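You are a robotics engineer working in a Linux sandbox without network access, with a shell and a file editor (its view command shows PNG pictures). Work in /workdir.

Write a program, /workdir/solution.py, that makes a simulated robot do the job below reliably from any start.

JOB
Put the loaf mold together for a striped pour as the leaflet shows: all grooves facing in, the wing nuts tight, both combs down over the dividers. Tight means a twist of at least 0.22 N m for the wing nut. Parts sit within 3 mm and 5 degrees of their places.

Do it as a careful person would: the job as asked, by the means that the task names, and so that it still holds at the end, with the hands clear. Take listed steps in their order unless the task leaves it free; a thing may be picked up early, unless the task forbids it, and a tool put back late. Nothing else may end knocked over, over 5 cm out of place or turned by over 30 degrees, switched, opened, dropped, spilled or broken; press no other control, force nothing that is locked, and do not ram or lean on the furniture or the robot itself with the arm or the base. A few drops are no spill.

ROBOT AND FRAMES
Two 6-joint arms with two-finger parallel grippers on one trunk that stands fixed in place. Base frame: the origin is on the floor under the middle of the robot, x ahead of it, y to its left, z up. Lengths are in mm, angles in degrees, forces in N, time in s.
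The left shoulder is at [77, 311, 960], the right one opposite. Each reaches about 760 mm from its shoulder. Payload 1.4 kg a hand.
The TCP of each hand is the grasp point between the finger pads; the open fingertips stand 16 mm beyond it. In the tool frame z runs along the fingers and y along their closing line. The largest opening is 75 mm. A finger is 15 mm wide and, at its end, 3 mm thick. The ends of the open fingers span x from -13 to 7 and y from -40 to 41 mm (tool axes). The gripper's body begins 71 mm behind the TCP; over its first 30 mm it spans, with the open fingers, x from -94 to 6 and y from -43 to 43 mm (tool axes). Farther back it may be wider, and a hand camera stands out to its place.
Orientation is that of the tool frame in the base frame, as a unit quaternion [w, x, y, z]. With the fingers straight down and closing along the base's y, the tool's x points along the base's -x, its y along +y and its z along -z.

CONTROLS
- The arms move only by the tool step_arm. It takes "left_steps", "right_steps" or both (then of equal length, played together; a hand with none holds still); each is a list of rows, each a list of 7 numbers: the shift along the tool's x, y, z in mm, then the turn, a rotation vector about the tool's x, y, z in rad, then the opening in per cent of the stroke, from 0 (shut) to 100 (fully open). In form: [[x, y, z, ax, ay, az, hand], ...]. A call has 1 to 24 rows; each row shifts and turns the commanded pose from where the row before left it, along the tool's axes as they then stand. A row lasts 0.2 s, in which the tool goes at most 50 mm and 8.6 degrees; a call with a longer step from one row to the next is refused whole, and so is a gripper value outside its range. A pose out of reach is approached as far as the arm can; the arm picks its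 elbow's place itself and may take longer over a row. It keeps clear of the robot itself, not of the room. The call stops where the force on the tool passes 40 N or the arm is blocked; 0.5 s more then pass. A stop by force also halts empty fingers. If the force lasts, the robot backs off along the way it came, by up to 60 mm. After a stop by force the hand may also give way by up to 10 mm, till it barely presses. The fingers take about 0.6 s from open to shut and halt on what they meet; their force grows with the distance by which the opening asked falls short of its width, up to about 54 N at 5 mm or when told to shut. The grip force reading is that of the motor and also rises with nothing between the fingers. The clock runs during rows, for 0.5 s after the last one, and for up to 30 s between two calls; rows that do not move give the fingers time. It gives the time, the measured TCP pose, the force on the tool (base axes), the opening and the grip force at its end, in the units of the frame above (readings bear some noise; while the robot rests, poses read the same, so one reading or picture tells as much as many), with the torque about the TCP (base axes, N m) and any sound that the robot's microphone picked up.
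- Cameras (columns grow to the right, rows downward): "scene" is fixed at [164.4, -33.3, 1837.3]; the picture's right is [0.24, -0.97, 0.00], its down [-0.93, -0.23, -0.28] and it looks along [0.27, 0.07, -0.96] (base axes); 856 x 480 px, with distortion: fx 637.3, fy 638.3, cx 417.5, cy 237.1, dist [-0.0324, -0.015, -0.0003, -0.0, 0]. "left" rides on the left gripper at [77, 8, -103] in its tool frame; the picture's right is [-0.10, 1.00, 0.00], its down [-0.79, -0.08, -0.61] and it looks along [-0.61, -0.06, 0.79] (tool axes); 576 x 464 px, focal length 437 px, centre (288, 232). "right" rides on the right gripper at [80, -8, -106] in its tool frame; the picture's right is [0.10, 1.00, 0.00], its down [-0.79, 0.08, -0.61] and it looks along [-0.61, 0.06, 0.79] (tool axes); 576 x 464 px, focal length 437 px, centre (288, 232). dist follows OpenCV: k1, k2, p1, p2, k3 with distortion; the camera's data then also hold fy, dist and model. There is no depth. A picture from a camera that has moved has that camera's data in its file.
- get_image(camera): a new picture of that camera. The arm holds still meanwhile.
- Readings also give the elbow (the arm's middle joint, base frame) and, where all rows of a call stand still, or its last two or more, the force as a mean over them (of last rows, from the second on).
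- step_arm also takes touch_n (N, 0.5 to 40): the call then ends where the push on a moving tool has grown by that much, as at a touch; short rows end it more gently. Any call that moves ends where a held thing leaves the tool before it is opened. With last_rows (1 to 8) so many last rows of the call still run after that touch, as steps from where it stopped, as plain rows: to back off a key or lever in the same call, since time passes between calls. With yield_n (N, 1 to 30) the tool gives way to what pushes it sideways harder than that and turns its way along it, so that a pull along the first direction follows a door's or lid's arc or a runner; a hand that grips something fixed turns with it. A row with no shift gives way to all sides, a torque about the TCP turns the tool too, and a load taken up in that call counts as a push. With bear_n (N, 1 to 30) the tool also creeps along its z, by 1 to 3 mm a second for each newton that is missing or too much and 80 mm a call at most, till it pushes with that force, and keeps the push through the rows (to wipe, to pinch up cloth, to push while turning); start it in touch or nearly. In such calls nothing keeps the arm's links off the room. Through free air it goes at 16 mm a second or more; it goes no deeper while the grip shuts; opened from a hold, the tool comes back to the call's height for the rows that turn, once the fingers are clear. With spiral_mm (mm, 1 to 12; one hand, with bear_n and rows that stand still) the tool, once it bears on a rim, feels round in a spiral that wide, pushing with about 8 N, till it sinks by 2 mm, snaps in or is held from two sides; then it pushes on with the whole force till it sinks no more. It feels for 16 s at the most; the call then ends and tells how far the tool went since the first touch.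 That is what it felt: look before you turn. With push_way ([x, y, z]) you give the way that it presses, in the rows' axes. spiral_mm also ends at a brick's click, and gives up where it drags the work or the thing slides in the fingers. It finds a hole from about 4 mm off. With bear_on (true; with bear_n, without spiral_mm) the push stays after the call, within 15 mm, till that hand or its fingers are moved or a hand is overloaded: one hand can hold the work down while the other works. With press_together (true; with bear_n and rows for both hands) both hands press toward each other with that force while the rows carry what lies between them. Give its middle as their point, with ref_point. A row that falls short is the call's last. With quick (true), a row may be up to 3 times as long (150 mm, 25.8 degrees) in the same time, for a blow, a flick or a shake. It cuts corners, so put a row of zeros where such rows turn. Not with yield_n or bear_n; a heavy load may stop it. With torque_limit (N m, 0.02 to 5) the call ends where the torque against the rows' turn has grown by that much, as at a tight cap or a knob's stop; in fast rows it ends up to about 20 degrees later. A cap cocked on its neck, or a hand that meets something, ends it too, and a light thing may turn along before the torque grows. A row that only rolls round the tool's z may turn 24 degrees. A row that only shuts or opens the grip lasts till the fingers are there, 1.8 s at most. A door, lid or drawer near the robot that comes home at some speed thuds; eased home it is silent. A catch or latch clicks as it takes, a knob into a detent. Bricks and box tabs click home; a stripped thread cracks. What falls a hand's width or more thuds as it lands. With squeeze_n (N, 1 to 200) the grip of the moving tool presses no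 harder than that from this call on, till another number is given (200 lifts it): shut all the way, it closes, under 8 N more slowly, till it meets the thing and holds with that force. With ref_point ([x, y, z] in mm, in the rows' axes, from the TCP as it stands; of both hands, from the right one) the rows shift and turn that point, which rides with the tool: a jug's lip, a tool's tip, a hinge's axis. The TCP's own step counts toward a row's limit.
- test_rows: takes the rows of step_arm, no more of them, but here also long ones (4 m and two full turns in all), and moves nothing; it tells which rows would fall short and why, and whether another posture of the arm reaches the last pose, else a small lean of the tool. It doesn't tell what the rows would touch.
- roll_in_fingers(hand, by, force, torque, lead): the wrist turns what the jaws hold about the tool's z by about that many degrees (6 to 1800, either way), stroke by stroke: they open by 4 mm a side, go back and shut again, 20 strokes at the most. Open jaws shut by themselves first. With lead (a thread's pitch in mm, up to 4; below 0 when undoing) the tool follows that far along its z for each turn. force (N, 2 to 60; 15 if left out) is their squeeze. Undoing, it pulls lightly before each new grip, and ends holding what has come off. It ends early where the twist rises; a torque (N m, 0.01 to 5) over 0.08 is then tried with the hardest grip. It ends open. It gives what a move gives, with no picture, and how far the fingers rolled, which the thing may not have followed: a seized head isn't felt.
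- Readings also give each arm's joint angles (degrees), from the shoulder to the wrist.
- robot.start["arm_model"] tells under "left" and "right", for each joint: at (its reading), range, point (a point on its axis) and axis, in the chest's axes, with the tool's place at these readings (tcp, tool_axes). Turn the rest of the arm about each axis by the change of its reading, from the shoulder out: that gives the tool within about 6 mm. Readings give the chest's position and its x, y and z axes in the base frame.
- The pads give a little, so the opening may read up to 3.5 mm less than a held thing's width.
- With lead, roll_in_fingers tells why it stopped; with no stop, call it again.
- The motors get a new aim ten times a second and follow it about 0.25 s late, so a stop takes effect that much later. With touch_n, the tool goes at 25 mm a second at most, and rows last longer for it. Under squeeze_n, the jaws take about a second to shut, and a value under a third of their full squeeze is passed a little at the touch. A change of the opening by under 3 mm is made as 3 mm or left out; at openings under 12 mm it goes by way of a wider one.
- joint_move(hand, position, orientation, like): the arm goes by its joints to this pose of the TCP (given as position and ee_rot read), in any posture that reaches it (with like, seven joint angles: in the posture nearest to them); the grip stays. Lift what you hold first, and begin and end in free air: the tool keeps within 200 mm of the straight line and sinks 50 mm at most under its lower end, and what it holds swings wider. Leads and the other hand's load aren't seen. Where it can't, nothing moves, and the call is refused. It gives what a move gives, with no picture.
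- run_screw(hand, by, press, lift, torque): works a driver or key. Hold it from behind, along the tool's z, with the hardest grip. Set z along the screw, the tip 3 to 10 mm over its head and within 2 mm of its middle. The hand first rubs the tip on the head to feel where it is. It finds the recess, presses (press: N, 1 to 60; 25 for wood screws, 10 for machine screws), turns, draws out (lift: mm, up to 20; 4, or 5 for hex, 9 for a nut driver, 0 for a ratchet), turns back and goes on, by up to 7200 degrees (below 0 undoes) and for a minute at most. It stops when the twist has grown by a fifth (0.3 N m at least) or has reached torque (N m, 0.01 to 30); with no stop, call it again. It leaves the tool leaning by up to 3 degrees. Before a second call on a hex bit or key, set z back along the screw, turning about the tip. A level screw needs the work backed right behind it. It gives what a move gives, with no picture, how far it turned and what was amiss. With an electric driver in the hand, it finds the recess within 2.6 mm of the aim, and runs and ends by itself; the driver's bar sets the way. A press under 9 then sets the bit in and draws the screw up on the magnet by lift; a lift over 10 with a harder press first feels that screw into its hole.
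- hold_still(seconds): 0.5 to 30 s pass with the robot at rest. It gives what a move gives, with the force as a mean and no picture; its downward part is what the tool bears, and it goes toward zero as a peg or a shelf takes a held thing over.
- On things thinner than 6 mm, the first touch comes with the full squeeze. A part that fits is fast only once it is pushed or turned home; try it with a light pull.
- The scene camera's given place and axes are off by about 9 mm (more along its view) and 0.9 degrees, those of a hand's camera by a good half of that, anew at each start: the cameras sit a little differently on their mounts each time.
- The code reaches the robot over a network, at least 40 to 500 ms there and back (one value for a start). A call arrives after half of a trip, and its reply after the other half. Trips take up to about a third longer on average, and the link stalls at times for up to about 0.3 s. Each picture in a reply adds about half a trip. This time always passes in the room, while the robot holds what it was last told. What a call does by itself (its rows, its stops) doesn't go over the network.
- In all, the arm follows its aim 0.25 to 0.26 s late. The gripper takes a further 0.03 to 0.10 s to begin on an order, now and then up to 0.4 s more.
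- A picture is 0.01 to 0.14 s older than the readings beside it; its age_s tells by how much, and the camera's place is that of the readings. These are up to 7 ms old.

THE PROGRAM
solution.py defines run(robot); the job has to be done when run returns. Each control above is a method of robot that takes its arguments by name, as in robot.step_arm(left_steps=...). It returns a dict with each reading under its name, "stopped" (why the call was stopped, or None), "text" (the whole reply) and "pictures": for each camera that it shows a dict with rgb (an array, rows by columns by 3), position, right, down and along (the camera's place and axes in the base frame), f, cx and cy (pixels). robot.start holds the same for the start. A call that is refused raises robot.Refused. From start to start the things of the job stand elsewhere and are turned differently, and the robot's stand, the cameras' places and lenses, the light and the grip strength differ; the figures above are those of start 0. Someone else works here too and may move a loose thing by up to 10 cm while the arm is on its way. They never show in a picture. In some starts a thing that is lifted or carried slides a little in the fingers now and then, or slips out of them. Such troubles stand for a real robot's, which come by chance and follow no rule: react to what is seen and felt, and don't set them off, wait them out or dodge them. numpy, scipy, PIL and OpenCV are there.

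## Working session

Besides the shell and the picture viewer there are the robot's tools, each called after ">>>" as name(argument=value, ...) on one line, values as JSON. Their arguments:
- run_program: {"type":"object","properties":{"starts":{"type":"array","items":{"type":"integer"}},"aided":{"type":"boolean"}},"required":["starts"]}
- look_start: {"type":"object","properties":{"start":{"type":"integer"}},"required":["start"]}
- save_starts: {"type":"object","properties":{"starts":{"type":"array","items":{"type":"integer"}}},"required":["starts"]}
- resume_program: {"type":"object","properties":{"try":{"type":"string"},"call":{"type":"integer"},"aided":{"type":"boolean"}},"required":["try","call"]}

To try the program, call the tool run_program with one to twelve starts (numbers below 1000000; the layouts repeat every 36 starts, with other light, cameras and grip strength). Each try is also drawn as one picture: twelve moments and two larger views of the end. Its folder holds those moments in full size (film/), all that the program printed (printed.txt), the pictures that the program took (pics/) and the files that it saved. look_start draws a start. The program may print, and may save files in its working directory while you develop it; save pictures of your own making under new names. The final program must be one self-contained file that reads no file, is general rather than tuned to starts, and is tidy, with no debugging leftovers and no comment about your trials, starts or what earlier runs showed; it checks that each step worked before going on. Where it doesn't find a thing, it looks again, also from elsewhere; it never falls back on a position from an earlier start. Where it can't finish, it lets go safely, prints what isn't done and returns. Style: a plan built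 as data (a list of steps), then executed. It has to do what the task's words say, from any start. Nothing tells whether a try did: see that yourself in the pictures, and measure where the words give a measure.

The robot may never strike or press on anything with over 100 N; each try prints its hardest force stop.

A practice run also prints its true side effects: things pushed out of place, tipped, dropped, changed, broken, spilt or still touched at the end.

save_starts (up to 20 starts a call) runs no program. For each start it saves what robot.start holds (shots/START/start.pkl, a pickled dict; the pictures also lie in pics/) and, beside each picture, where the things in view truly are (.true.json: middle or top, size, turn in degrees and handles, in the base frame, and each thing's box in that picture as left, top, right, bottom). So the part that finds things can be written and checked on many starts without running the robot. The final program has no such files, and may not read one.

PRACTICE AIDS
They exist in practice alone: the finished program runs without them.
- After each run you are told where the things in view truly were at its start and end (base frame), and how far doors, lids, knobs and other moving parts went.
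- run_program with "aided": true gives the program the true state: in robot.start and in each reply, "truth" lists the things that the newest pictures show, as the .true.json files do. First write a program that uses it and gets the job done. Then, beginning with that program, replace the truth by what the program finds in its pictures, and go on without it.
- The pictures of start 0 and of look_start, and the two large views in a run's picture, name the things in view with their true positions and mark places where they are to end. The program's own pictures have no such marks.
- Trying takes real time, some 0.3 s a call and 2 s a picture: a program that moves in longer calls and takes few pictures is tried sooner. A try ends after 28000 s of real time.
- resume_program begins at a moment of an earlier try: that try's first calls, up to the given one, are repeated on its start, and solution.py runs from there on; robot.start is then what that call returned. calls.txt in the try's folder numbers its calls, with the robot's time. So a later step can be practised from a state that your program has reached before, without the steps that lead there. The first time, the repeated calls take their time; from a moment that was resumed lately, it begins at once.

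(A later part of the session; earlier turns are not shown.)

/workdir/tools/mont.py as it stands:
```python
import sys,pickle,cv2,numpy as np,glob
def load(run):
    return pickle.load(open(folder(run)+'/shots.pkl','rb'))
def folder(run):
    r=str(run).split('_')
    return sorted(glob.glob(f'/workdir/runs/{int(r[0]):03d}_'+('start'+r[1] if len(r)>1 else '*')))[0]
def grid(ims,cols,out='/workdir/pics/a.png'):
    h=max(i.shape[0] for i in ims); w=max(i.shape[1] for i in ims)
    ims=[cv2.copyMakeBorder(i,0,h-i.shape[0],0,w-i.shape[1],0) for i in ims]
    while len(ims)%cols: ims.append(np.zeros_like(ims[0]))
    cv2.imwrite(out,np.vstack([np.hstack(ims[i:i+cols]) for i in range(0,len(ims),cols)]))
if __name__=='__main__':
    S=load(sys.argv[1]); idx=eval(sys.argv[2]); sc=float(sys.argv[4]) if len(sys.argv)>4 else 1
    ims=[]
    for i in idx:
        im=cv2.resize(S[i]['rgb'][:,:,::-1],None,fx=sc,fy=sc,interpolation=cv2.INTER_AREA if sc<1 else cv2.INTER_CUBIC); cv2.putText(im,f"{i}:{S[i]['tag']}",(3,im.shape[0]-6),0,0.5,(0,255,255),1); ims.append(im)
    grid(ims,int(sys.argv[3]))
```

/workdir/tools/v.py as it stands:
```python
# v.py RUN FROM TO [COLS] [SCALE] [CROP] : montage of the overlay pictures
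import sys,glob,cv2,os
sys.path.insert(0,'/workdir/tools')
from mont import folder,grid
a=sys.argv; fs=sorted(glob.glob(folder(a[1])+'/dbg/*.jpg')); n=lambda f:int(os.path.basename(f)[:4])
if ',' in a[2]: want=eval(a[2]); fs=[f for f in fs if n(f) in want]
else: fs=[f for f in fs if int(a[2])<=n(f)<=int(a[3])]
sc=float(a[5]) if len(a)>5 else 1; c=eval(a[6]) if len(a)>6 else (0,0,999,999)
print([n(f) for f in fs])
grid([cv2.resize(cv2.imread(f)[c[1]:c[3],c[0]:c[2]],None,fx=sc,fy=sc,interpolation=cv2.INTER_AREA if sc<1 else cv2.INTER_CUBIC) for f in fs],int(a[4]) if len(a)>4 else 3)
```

>>> run_program(starts=[0,2,4,9,10,13,16,20,27,28,33,34], aided=true)

```text
start 0: the program ran to its end; ended at 49 s after 25 calls; force stops 0; side effects: none; picture: runs/026_start0/film.png
truly, at the start (base frame, mm): mold base middle [456.0, 103.0, 789.0], turned 27.0 degrees; long wall middle [508.0, 485.0, 783.0], turned -177.0 degrees; grooved end plate middle [547.0, 346.0, 783.0], turned -91.0 degrees; long wall middle [484.0, 420.0, 783.0], turned -1.0 degrees; grooved end plate middle [417.0, 349.0, 783.0], turned -91.0 degrees; divider middle [506.0, -113.0, 790.0], turned 0.0 degrees; divider middle [506.0, -153.0, 790.0], turned 0.0 degrees; divider middle [506.0, -193.0, 790.0], turned 0.0 degrees; spacer comb middle [521.0, -250.0, 767.0], turned -90.0 degrees; spacer comb middle [521.0, -295.0, 767.0], turned -90.0 degrees; wing nut middle [496.0, -351.0, 747.0], turned 34.0 degrees; wing nut middle [321.0, -348.0, 747.0], turned 76.0 degrees; wing nut middle [642.0, -183.0, 747.0], turned -111.0 degrees; wing nut middle [324.0, -178.0, 747.0], turned 73.0 degrees; mold wall board middle [483.0, 392.0, 750.0], turned -91.0 degrees; mold divider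 board middle [481.0, -210.0, 754.0], turned -90.0 degrees
truly, at the end (base frame, mm): mold base middle [456.0, 103.0, 789.0], turned 27.0 degrees; long wall middle [508.0, 485.0, 783.0], turned -177.0 degrees; grooved end plate middle [547.0, 346.0, 783.0], turned -91.0 degrees; long wall middle [484.0, 420.0, 783.0], turned -1.0 degrees; grooved end plate middle [417.0, 349.0, 783.0], turned -91.0 degrees; divider middle [506.0, -113.0, 790.0], turned 0.0 degrees; divider middle [506.0, -153.0, 790.0], turned 0.0 degrees; divider middle [506.0, -193.0, 790.0], turned 0.0 degrees; spacer comb middle [521.0, -250.0, 767.0], turned -90.0 degrees; spacer comb middle [521.0, -295.0, 767.0], turned -90.0 degrees; wing nut middle [496.0, -351.0, 747.0], turned 34.0 degrees; wing nut middle [321.0, -348.0, 747.0], turned 76.0 degrees; wing nut middle [642.0, -183.0, 747.0], turned -111.0 degrees; wing nut middle [324.0, -178.0, 747.0], turned 73.0 degrees; mold divider board middle [481.0, -210.0, 754.0], turned -90.0 degrees; loaf mold leaflet middle [790.0, 142.0, 873.0], turned -79.0 degrees

start 2: the program ran to its end; ended at 53 s after 26 calls; force stops 0; side effects: none; picture: runs/026_start2/film.png
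truly, at the start (base frame, mm): mold base middle [414.0, 138.0, 789.0], turned -80.0 degrees; long wall middle [405.0, 600.0, 781.0], turned 136.0 degrees; grooved end plate middle [446.0, 395.0, 783.0], turned -90.0 degrees; long wall middle [381.0, 468.0, 783.0], turned 0.0 degrees; grooved end plate middle [316.0, 395.0, 783.0], turned -90.0 degrees; divider middle [406.0, -63.0, 790.0], turned 0.0 degrees; divider middle [406.0, -103.0, 790.0], turned 0.0 degrees; divider middle [406.0, -143.0, 790.0], turned 0.0 degrees; spacer comb middle [421.0, -200.0, 767.0], turned -90.0 degrees; spacer comb middle [421.0, -245.0, 767.0], turned -90.0 degrees; wing nut middle [269.0, -295.0, 746.0], turned 2.0 degrees; wing nut middle [230.0, -41.0, 747.0], turned -76.0 degrees; wing nut middle [465.0, -303.0, 747.0], turned -105.0 degrees; mold divider board middle [381.0, -160.0, 754.0], turned -90.0 degrees; mold wall board middle [381.0, 440.0, 750.0], turned -90.0 degrees; loaf mold leaflet middle [672.0, 137.0, 873.0], turned -85.0 degrees
truly, at the end (base frame, mm): mold base middle [414.0, 138.0, 789.0], turned -80.0 degrees; long wall middle [405.0, 600.0, 781.0], turned 136.0 degrees; grooved end plate middle [446.0, 395.0, 783.0], turned -90.0 degrees; long wall middle [381.0, 468.0, 783.0], turned 0.0 degrees; grooved end plate middle [316.0, 395.0, 783.0], turned -90.0 degrees; divider middle [406.0, -63.0, 790.0], turned 0.0 degrees; divider middle [406.0, -103.0, 790.0], turned 0.0 degrees; divider middle [406.0, -143.0, 790.0], turned 0.0 degrees; wing nut middle [269.0, -295.0, 746.0], turned 2.0 degrees; wing nut middle [230.0, -41.0, 747.0], turned -76.0 degrees; mold divider board middle [381.0, -160.0, 754.0], turned -90.0 degrees; mold wall board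 middle [381.0, 440.0, 750.0], turned -90.0 degrees; loaf mold leaflet middle [672.0, 137.0, 873.0], turned -85.0 degrees

start 4: the program ran to its end; ended at 46 s after 23 calls; force stops 0; side effects: none; picture: runs/026_start4/film.png
truly, at the start (base frame, mm): mold base middle [502.0, 29.0, 789.0], turned 17.0 degrees; long wall middle [503.0, 548.0, 751.0], turned -168.0 degrees; grooved end plate middle [591.0, 324.0, 783.0], turned -87.0 degrees; long wall middle [523.0, 394.0, 783.0], turned 3.0 degrees; grooved end plate middle [461.0, 318.0, 783.0], turned -87.0 degrees; divider middle [560.0, -164.0, 790.0], turned 0.0 degrees; divider middle [560.0, -204.0, 790.0], turned 0.0 degrees; divider middle [560.0, -244.0, 790.0], turned 0.0 degrees; spacer comb middle [574.0, -300.0, 767.0], turned -90.0 degrees; spacer comb middle [574.0, -345.0, 767.0], turned -90.0 degrees; wing nut middle [621.0, -388.0, 750.0], turned -93.0 degrees; wing nut middle [457.0, -294.0, 755.0], turned 142.0 degrees; wing nut middle [378.0, -184.0, 747.0], turned -155.0 degrees; wing nut middle [471.0, -392.0, 747.0], turned 150.0 degrees; mold wall board middle [524.0, 366.0, 750.0], turned -87.0 degrees; mold divider board middle [535.0, -260.0, 754.0], turned -90.0 degrees
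truly, at the end (base frame, mm): mold base middle [502.0, 29.0, 789.0], turned 17.0 degrees; long wall middle [503.0, 548.0, 751.0], turned -168.0 degrees; grooved end plate middle [591.0, 324.0, 783.0], turned -87.0 degrees; long wall middle [523.0, 394.0, 783.0], turned 3.0 degrees; grooved end plate middle [461.0, 318.0, 783.0], turned -87.0 degrees; divider middle [560.0, -164.0, 790.0], turned 0.0 degrees; divider middle [560.0, -204.0, 790.0], turned 0.0 degrees; divider middle [560.0, -244.0, 790.0], turned 0.0 degrees; spacer comb middle [574.0, -300.0, 767.0], turned -90.0 degrees; spacer comb middle [574.0, -345.0, 767.0], turned -90.0 degrees; wing nut middle [621.0, -388.0, 750.0], turned -93.0 degrees; wing nut middle [457.0, -294.0, 755.0], turned 142.0 degrees; wing nut middle [471.0, -392.0, 747.0], turned 150.0 degrees; mold divider board middle [535.0, -260.0, 754.0], turned -90.0 degrees; mold wall board middle [524.0, 366.0, 750.0], turned -87.0 degrees

start 9: the program ran to its end; ended at 45 s after 24 calls; force stops 0; side effects: none; picture: runs/026_start9/film.png
truly, at the start (base frame, mm): mold base middle [427.0, 71.0, 789.0], turned -88.0 degrees; long wall middle [373.0, 574.0, 780.0], turned 33.0 degrees; grooved end plate middle [444.0, 359.0, 783.0], turned -89.0 degrees; long wall middle [346.0, 402.0, 783.0], turned 0.0 degrees; grooved end plate middle [314.0, 357.0, 783.0], turned -89.0 degrees; divider middle [406.0, -113.0, 790.0], turned 0.0 degrees; divider middle [406.0, -153.0, 790.0], turned 0.0 degrees; divider middle [406.0, -193.0, 790.0], turned 0.0 degrees; spacer comb middle [421.0, -250.0, 767.0], turned -90.0 degrees; spacer comb middle [421.0, -295.0, 767.0], turned -90.0 degrees; wing nut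 middle [216.0, -364.0, 747.0], turned -169.0 degrees; wing nut middle [197.0, -148.0, 747.0], turned 80.0 degrees; wing nut middle [315.0, -248.0, 755.0], turned -172.0 degrees; wing nut middle [213.0, 7.0, 747.0], turned 124.0 degrees; mold divider board middle [381.0, -210.0, 754.0], turned -90.0 degrees; mold wall board middle [379.0, 403.0, 750.0], turned -89.0 degrees
truly, at the end (base frame, mm): mold base middle [427.0, 71.0, 789.0], turned -88.0 degrees; long wall middle [373.0, 574.0, 780.0], turned 33.0 degrees; grooved end plate middle [444.0, 359.0, 783.0], turned -89.0 degrees; long wall middle [346.0, 402.0, 783.0], turned 0.0 degrees; grooved end plate middle [314.0, 357.0, 783.0], turned -89.0 degrees; divider middle [406.0, -113.0, 790.0], turned 0.0 degrees; divider middle [406.0, -153.0, 790.0], turned 0.0 degrees; divider middle [406.0, -193.0, 790.0], turned 0.0 degrees; spacer comb middle [421.0, -250.0, 767.0], turned -90.0 degrees; spacer comb middle [421.0, -295.0, 767.0], turned -90.0 degrees; wing nut middle [216.0, -364.0, 747.0], turned -169.0 degrees; wing nut middle [197.0, -148.0, 747.0], turned 80.0 degrees; wing nut middle [315.0, -248.0, 755.0], turned -172.0 degrees; mold divider board middle [381.0, -210.0, 754.0], turned -90.0 degrees

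start 10: the program ran to its end; ended at 43 s after 23 calls; force stops 0; side effects: none; picture: runs/026_start10/film.png
truly, at the start (base frame, mm): mold base middle [545.0, 28.0, 789.0], turned -92.0 degrees; long wall middle [456.0, 225.0, 783.0], turned -174.0 degrees; grooved end plate middle [543.0, 302.0, 783.0], turned -87.0 degrees; long wall middle [475.0, 371.0, 783.0], turned 3.0 degrees; grooved end plate middle [414.0, 295.0, 783.0], turned -87.0 degrees; divider middle [507.0, -167.0, 790.0], turned -6.0 degrees; divider middle [504.0, -207.0, 790.0], turned -6.0 degrees; divider middle [500.0, -247.0, 790.0], turned -6.0 degrees; spacer comb middle [509.0, -305.0, 767.0], turned -96.0 degrees; spacer comb middle [504.0, -350.0, 767.0], turned -96.0 degrees; wing nut middle [362.0, 96.0, 747.0], turned 23.0 degrees; wing nut middle [391.0, -358.0, 755.0], turned 114.0 degrees; wing nut middle [373.0, 6.0, 747.0], turned 143.0 degrees; wing nut middle [331.0, -37.0, 747.0], turned -101.0 degrees; mold wall board middle [476.0, 343.0, 750.0], turned -87.0 degrees; mold divider board middle [473.0, -261.0, 754.0], turned -96.0 degrees
truly, at the end (base frame, mm): mold base middle [545.0, 28.0, 789.0], turned -92.0 degrees; long wall middle [456.0, 225.0, 783.0], turned -174.0 degrees; grooved end plate middle [543.0, 302.0, 783.0], turned -87.0 degrees; long wall middle [475.0, 371.0, 783.0], turned 3.0 degrees; grooved end plate middle [414.0, 295.0, 783.0], turned -87.0 degrees; divider middle [507.0, -167.0, 790.0], turned -6.0 degrees; divider middle [504.0, -207.0, 790.0], turned -6.0 degrees; divider middle [500.0, -247.0, 790.0], turned -6.0 degrees; spacer comb middle [509.0, -305.0, 767.0], turned -96.0 degrees; spacer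 comb middle [504.0, -350.0, 767.0], turned -96.0 degrees; wing nut middle [362.0, 96.0, 747.0], turned 23.0 degrees; wing nut middle [391.0, -358.0, 755.0], turned 114.0 degrees; wing nut middle [373.0, 6.0, 747.0], turned 143.0 degrees; wing nut middle [331.0, -37.0, 747.0], turned -101.0 degrees; mold wall board middle [476.0, 343.0, 750.0], turned -87.0 degrees; mold divider board middle [473.0, -261.0, 754.0], turned -96.0 degrees

start 13: the program ran to its end; ended at 41 s after 23 calls; force stops 0; side effects: none; picture: runs/026_start13/film.png
truly, at the start (base frame, mm): mold base middle [487.0, -9.0, 789.0], turned -53.0 degrees; long wall middle [459.0, 467.0, 751.0], turned -179.0 degrees; grooved end plate middle [547.0, 255.0, 783.0], turned -86.0 degrees; long wall middle [477.0, 324.0, 783.0], turned 4.0 degrees; grooved end plate middle [418.0, 246.0, 783.0], turned -86.0 degrees; divider middle [513.0, -222.0, 790.0], turned -1.0 degrees; divider middle [512.0, -262.0, 790.0], turned -1.0 degrees; divider middle [511.0, -302.0, 790.0], turned -1.0 degrees; spacer comb middle [524.0, -359.0, 767.0], turned -91.0 degrees; spacer comb middle [523.0, -404.0, 767.0], turned -91.0 degrees; wing nut middle [307.0, -212.0, 747.0], turned 18.0 degrees; wing nut middle [605.0, -445.0, 748.0], turned -154.0 degrees; wing nut middle [302.0, -147.0, 747.0], turned -8.0 degrees; mold divider board middle [485.0, -318.0, 754.0], turned -91.0 degrees; mold wall board middle [479.0, 296.0, 750.0], turned -86.0 degrees
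truly, at the end (base frame, mm): mold base middle [487.0, -9.0, 789.0], turned -53.0 degrees; long wall middle [459.0, 467.0, 751.0], turned -179.0 degrees; grooved end plate middle [547.0, 255.0, 783.0], turned -86.0 degrees; long wall middle [477.0, 324.0, 783.0], turned 4.0 degrees; grooved end plate middle [418.0, 246.0, 783.0], turned -86.0 degrees; divider middle [513.0, -222.0, 790.0], turned -1.0 degrees; divider middle [512.0, -262.0, 790.0], turned -1.0 degrees; divider middle [511.0, -302.0, 790.0], turned -1.0 degrees; spacer comb middle [524.0, -359.0, 767.0], turned -91.0 degrees; spacer comb middle [523.0, -404.0, 767.0], turned -91.0 degrees; wing nut middle [300.0, 2.0, 747.0], turned 41.0 degrees; wing nut middle [307.0, -212.0, 747.0], turned 18.0 degrees; wing nut middle [605.0, -445.0, 748.0], turned -154.0 degrees; mold divider board middle [485.0, -318.0, 754.0], turned -91.0 degrees; mold wall board middle [479.0, 296.0, 750.0], turned -86.0 degrees

start 16: the program ran to its end; ended at 47 s after 25 calls; force stops 0; side effects: none; picture: runs/026_start16/film.png
truly, at the start (base frame, mm): mold base middle [400.0, 50.0, 789.0], turned -80.0 degrees; long wall middle [363.0, 263.0, 783.0], turned 5.0 degrees; grooved end plate middle [497.0, 310.0, 783.0], turned -85.0 degrees; long wall middle [394.0, 378.0, 783.0], turned 13.0 degrees; grooved end plate middle [367.0, 299.0, 783.0], turned -85.0 degrees; divider middle [431.0, -164.0, 790.0], turned -1.0 degrees; divider middle [430.0, -204.0, 790.0], turned -1.0 degrees; divider middle [429.0, -244.0, 790.0], turned -1.0 degrees; spacer comb middle [443.0, -301.0, 767.0], turned -91.0 degrees; spacer comb middle [442.0, -346.0, 767.0], turned -91.0 degrees; wing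 nut middle [316.0, -289.0, 755.0], turned -42.0 degrees; wing nut middle [373.0, -426.0, 747.0], turned -151.0 degrees; wing nut middle [270.0, -420.0, 747.0], turned 42.0 degrees; wing nut middle [516.0, -428.0, 747.0], turned 12.0 degrees; mold divider board middle [404.0, -260.0, 754.0], turned -91.0 degrees; mold wall board middle [428.0, 349.0, 750.0], turned -85.0 degrees
truly, at the end (base frame, mm): mold base middle [400.0, 50.0, 789.0], turned -80.0 degrees; long wall middle [363.0, 263.0, 783.0], turned 5.0 degrees; grooved end plate middle [497.0, 310.0, 783.0], turned -85.0 degrees; long wall middle [394.0, 378.0, 783.0], turned 13.0 degrees; grooved end plate middle [367.0, 299.0, 783.0], turned -85.0 degrees; divider middle [431.0, -164.0, 790.0], turned -1.0 degrees; divider middle [430.0, -204.0, 790.0], turned -1.0 degrees; divider middle [429.0, -244.0, 790.0], turned -1.0 degrees; spacer comb middle [442.0, -346.0, 767.0], turned -91.0 degrees; wing nut middle [316.0, -289.0, 755.0], turned -42.0 degrees; wing nut middle [373.0, -426.0, 747.0], turned -151.0 degrees; wing nut middle [270.0, -420.0, 747.0], turned 42.0 degrees; wing nut middle [516.0, -428.0, 747.0], turned 12.0 degrees; mold divider board middle [404.0, -260.0, 754.0], turned -91.0 degrees; mold wall board middle [428.0, 349.0, 750.0], turned -85.0 degrees

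start 20: the program ran to its end; ended at 37 s after 23 calls; force stops 0; side effects: none; picture: runs/026_start20/film.png
truly, at the start (base frame, mm): mold base middle [368.0, -28.0, 789.0], turned 39.0 degrees; long wall middle [411.0, 364.0, 783.0], turned -175.0 degrees; grooved end plate middle [445.0, 240.0, 783.0], turned -86.0 degrees; long wall middle [375.0, 309.0, 783.0], turned 4.0 degrees; grooved end plate middle [315.0, 232.0, 783.0], turned -86.0 degrees; divider middle [406.0, -263.0, 790.0], turned 0.0 degrees; divider middle [406.0, -303.0, 790.0], turned 0.0 degrees; divider middle [406.0, -343.0, 790.0], turned 0.0 degrees; spacer comb middle [421.0, -400.0, 767.0], turned -90.0 degrees; spacer comb middle [421.0, -445.0, 767.0], turned -90.0 degrees; wing nut middle [295.0, -412.0, 755.0], turned 13.0 degrees; wing nut middle [297.0, -472.0, 754.0], turned 163.0 degrees; wing nut middle [223.0, -322.0, 746.0], turned 3.0 degrees; wing nut middle [379.0, -521.0, 747.0], turned -35.0 degrees; mold wall board middle [377.0, 281.0, 750.0], turned -86.0 degrees; mold divider board middle [381.0, -360.0, 754.0], turned -90.0 degrees
truly, at the end (base frame, mm): mold base middle [368.0, -28.0, 789.0], turned 39.0 degrees; long wall middle [411.0, 364.0, 783.0], turned -175.0 degrees; grooved end plate middle [445.0, 240.0, 783.0], turned -86.0 degrees; long wall middle [375.0, 309.0, 783.0], turned 4.0 degrees; grooved end plate middle [315.0, 232.0, 783.0], turned -86.0 degrees; divider middle [406.0, -263.0, 790.0], turned 0.0 degrees; divider middle [406.0, -303.0, 790.0], turned 0.0 degrees; divider middle [406.0, -343.0, 790.0], turned 0.0 degrees; spacer comb middle [421.0, -400.0, 767.0], turned -90.0 degrees; spacer comb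 middle [421.0, -445.0, 767.0], turned -90.0 degrees; wing nut middle [295.0, -412.0, 755.0], turned 13.0 degrees; wing nut middle [297.0, -472.0, 754.0], turned 163.0 degrees; wing nut middle [223.0, -322.0, 746.0], turned 3.0 degrees; wing nut middle [379.0, -521.0, 747.0], turned -35.0 degrees; mold divider board middle [381.0, -360.0, 754.0], turned -90.0 degrees; mold wall board middle [377.0, 281.0, 750.0], turned -86.0 degrees

start 27: the program ran to its end; ended at 63 s after 26 calls; force stops 0; side effects: none; picture: runs/026_start27/film.png
truly, at the start (base frame, mm): mold base middle [464.0, 43.0, 789.0], turned 94.0 degrees; long wall middle [454.0, 530.0, 780.0], turned -57.0 degrees; grooved end plate middle [493.0, 310.0, 783.0], turned -86.0 degrees; long wall middle [423.0, 378.0, 783.0], turned 4.0 degrees; grooved end plate middle [363.0, 301.0, 783.0], turned -86.0 degrees; divider middle [456.0, -163.0, 790.0], turned 0.0 degrees; divider middle [456.0, -203.0, 790.0], turned 0.0 degrees; divider middle [456.0, -243.0, 790.0], turned 0.0 degrees; spacer comb middle [471.0, -300.0, 767.0], turned -90.0 degrees; spacer comb middle [471.0, -345.0, 767.0], turned -90.0 degrees; wing nut middle [338.0, -108.0, 747.0], turned 70.0 degrees; wing nut middle [265.0, -321.0, 747.0], turned 115.0 degrees; wing nut middle [263.0, -411.0, 747.0], turned -115.0 degrees; mold wall board middle [425.0, 351.0, 750.0], turned -86.0 degrees; mold divider board middle [431.0, -260.0, 754.0], turned -90.0 degrees
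truly, at the end (base frame, mm): mold base middle [464.0, 43.0, 789.0], turned 94.0 degrees; long wall middle [454.0, 530.0, 780.0], turned -57.0 degrees; grooved end plate middle [493.0, 310.0, 783.0], turned -86.0 degrees; long wall middle [423.0, 378.0, 783.0], turned 4.0 degrees; grooved end plate middle [363.0, 301.0, 783.0], turned -86.0 degrees; divider middle [456.0, -163.0, 790.0], turned 0.0 degrees; divider middle [456.0, -203.0, 790.0], turned 0.0 degrees; divider middle [456.0, -243.0, 790.0], turned 0.0 degrees; spacer comb middle [471.0, -345.0, 767.0], turned -90.0 degrees; wing nut middle [338.0, -108.0, 747.0], turned 70.0 degrees; wing nut middle [265.0, -321.0, 747.0], turned 115.0 degrees; wing nut middle [263.0, -411.0, 747.0], turned -115.0 degrees; mold divider board middle [431.0, -260.0, 754.0], turned -90.0 degrees

start 28: the program ran to its end; ended at 40 s after 23 calls; force stops 0; side effects: none; picture: runs/026_start28/film.png
truly, at the start (base frame, mm): mold base middle [482.0, 30.0, 789.0], turned -6.0 degrees; long wall middle [547.0, 393.0, 783.0], turned -170.0 degrees; grooved end plate middle [544.0, 231.0, 783.0], turned -93.0 degrees; long wall middle [427.0, 302.0, 783.0], turned 163.0 degrees; grooved end plate middle [414.0, 238.0, 783.0], turned -93.0 degrees; divider middle [506.0, -213.0, 790.0], turned 0.0 degrees; divider middle [506.0, -253.0, 790.0], turned 0.0 degrees; divider middle [506.0, -293.0, 790.0], turned 0.0 degrees; spacer comb middle [521.0, -350.0, 767.0], turned -90.0 degrees; spacer comb middle [521.0, -395.0, 767.0], turned -90.0 degrees; wing nut middle [302.0, 83.0, 747.0], turned 22.0 degrees; wing nut middle [431.0, -462.0, 747.0], turned -12.0 degrees; wing nut middle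 [556.0, -466.0, 747.0], turned -135.0 degrees; wing nut middle [295.0, -92.0, 747.0], turned -100.0 degrees; mold wall board middle [481.0, 279.0, 750.0], turned -93.0 degrees; mold divider board middle [481.0, -310.0, 754.0], turned -90.0 degrees
truly, at the end (base frame, mm): mold base middle [482.0, 30.0, 789.0], turned -6.0 degrees; long wall middle [547.0, 393.0, 783.0], turned -170.0 degrees; grooved end plate middle [544.0, 231.0, 783.0], turned -93.0 degrees; long wall middle [427.0, 302.0, 783.0], turned 163.0 degrees; grooved end plate middle [414.0, 238.0, 783.0], turned -93.0 degrees; divider middle [506.0, -213.0, 790.0], turned 0.0 degrees; divider middle [506.0, -253.0, 790.0], turned 0.0 degrees; divider middle [506.0, -293.0, 790.0], turned 0.0 degrees; spacer comb middle [521.0, -350.0, 767.0], turned -90.0 degrees; spacer comb middle [521.0, -395.0, 767.0], turned -90.0 degrees; wing nut middle [302.0, 83.0, 747.0], turned 22.0 degrees; wing nut middle [431.0, -462.0, 747.0], turned -12.0 degrees; wing nut middle [556.0, -466.0, 747.0], turned -135.0 degrees; wing nut middle [295.0, -92.0, 747.0], turned -100.0 degrees; mold divider board middle [481.0, -310.0, 754.0], turned -90.0 degrees; mold wall board middle [481.0, 279.0, 750.0], turned -93.0 degrees

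start 33: the program ran to its end; ended at 49 s after 23 calls; force stops 0; side effects: none; picture: runs/026_start33/film.png
truly, at the start (base frame, mm): mold base middle [508.0, 33.0, 789.0], turned 78.0 degrees; long wall middle [582.0, 518.0, 751.0], turned 172.0 degrees; grooved end plate middle [598.0, 301.0, 783.0], turned -91.0 degrees; long wall middle [534.0, 375.0, 783.0], turned -1.0 degrees; grooved end plate middle [468.0, 303.0, 783.0], turned -91.0 degrees; divider middle [549.0, -172.0, 790.0], turned -1.0 degrees; divider middle [548.0, -212.0, 790.0], turned -1.0 degrees; divider middle [547.0, -252.0, 790.0], turned -1.0 degrees; spacer comb middle [561.0, -309.0, 767.0], turned -91.0 degrees; spacer comb middle [560.0, -354.0, 767.0], turned -91.0 degrees; wing nut middle [657.0, -116.0, 747.0], turned -122.0 degrees; wing nut middle [372.0, -380.0, 748.0], turned 2.0 degrees; wing nut middle [465.0, -427.0, 747.0], turned 39.0 degrees; wing nut middle [539.0, -431.0, 747.0], turned -29.0 degrees; mold wall board middle [534.0, 347.0, 750.0], turned -91.0 degrees; mold divider board middle [522.0, -268.0, 754.0], turned -91.0 degrees
truly, at the end (base frame, mm): mold base middle [508.0, 33.0, 789.0], turned 78.0 degrees; long wall middle [582.0, 518.0, 751.0], turned 172.0 degrees; grooved end plate middle [598.0, 301.0, 783.0], turned -91.0 degrees; long wall middle [534.0, 375.0, 783.0], turned -1.0 degrees; grooved end plate middle [468.0, 303.0, 783.0], turned -91.0 degrees; divider middle [549.0, -172.0, 790.0], turned -1.0 degrees; divider middle [548.0, -212.0, 790.0], turned -1.0 degrees; divider middle [547.0, -252.0, 790.0], turned -1.0 degrees; spacer comb middle [561.0, -309.0, 767.0], turned -91.0 degrees; spacer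 comb middle [560.0, -354.0, 767.0], turned -91.0 degrees; wing nut middle [657.0, -116.0, 747.0], turned -122.0 degrees; wing nut middle [372.0, -380.0, 748.0], turned 2.0 degrees; wing nut middle [465.0, -427.0, 747.0], turned 39.0 degrees; wing nut middle [539.0, -431.0, 747.0], turned -29.0 degrees; mold divider board middle [522.0, -268.0, 754.0], turned -91.0 degrees

start 34: the program ran to its end; ended at 46 s after 23 calls; force stops 0; side effects: none; picture: runs/026_start34/film.png
truly, at the start (base frame, mm): mold base middle [462.0, 82.0, 789.0], turned -85.0 degrees; long wall middle [287.0, 128.0, 775.0], turned 93.0 degrees; grooved end plate middle [492.0, 403.0, 783.0], turned -79.0 degrees; long wall middle [414.0, 462.0, 783.0], turned 11.0 degrees; grooved end plate middle [365.0, 378.0, 783.0], turned -79.0 degrees; divider middle [472.0, -118.0, 790.0], turned -3.0 degrees; divider middle [470.0, -157.0, 790.0], turned -3.0 degrees; divider middle [468.0, -197.0, 790.0], turned -3.0 degrees; spacer comb middle [480.0, -255.0, 767.0], turned -93.0 degrees; spacer comb middle [478.0, -300.0, 767.0], turned -93.0 degrees; wing nut middle [302.0, -33.0, 747.0], turned 104.0 degrees; wing nut middle [242.0, -257.0, 747.0], turned -85.0 degrees; wing nut middle [319.0, -182.0, 755.0], turned -57.0 degrees; wing nut middle [250.0, -126.0, 747.0], turned 144.0 degrees; mold divider board middle [442.0, -213.0, 754.0], turned -93.0 degrees; mold wall board middle [420.0, 435.0, 750.0], turned -79.0 degrees
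truly, at the end (base frame, mm): mold base middle [462.0, 82.0, 789.0], turned -85.0 degrees; long wall middle [287.0, 128.0, 775.0], turned 93.0 degrees; grooved end plate middle [492.0, 403.0, 783.0], turned -79.0 degrees; long wall middle [414.0, 462.0, 783.0], turned 11.0 degrees; grooved end plate middle [365.0, 378.0, 783.0], turned -79.0 degrees; divider middle [472.0, -118.0, 790.0], turned -3.0 degrees; divider middle [470.0, -157.0, 790.0], turned -3.0 degrees; divider middle [468.0, -197.0, 790.0], turned -3.0 degrees; spacer comb middle [480.0, -255.0, 767.0], turned -93.0 degrees; spacer comb middle [478.0, -300.0, 767.0], turned -93.0 degrees; wing nut middle [302.0, -33.0, 747.0], turned 104.0 degrees; wing nut middle [242.0, -257.0, 747.0], turned -85.0 degrees; wing nut middle [319.0, -182.0, 755.0], turned -57.0 degrees; wing nut middle [250.0, -126.0, 747.0], turned 144.0 degrees; mold wall board middle [420.0, 435.0, 750.0], turned -79.0 degrees; mold divider board middle [442.0, -213.0, 754.0], turned -93.0 degrees
```

```bash
cd /workdir; for s in 0 2 4 9 10 13 16 20 27 28 33 34; do echo -n "$s: $(cat runs/026_start$s/notes.txt)  "; done; python tools/v.py 26_4 0 99 4 0.7
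```

```text
0: [25] 267.5 -537.5  2: [26] 172.5 -497.5  4: [23] 327.5 -592.5  9: [24] 182.5 -532.5  10: [23] 272.5 -587.5  13: [23] 272.5 -647.5  16: [25] 217.5 -602.5  20: [23] 172.5 -687.5  27: [26] 222.5 -582.5  28: [23] 282.5 -652.5  33: [23] 307.5 -567.5  34: [23] 212.5 -542.5  [1, 2, 4, 6, 8, 11, 14, 16, 18, 20, 23]
```

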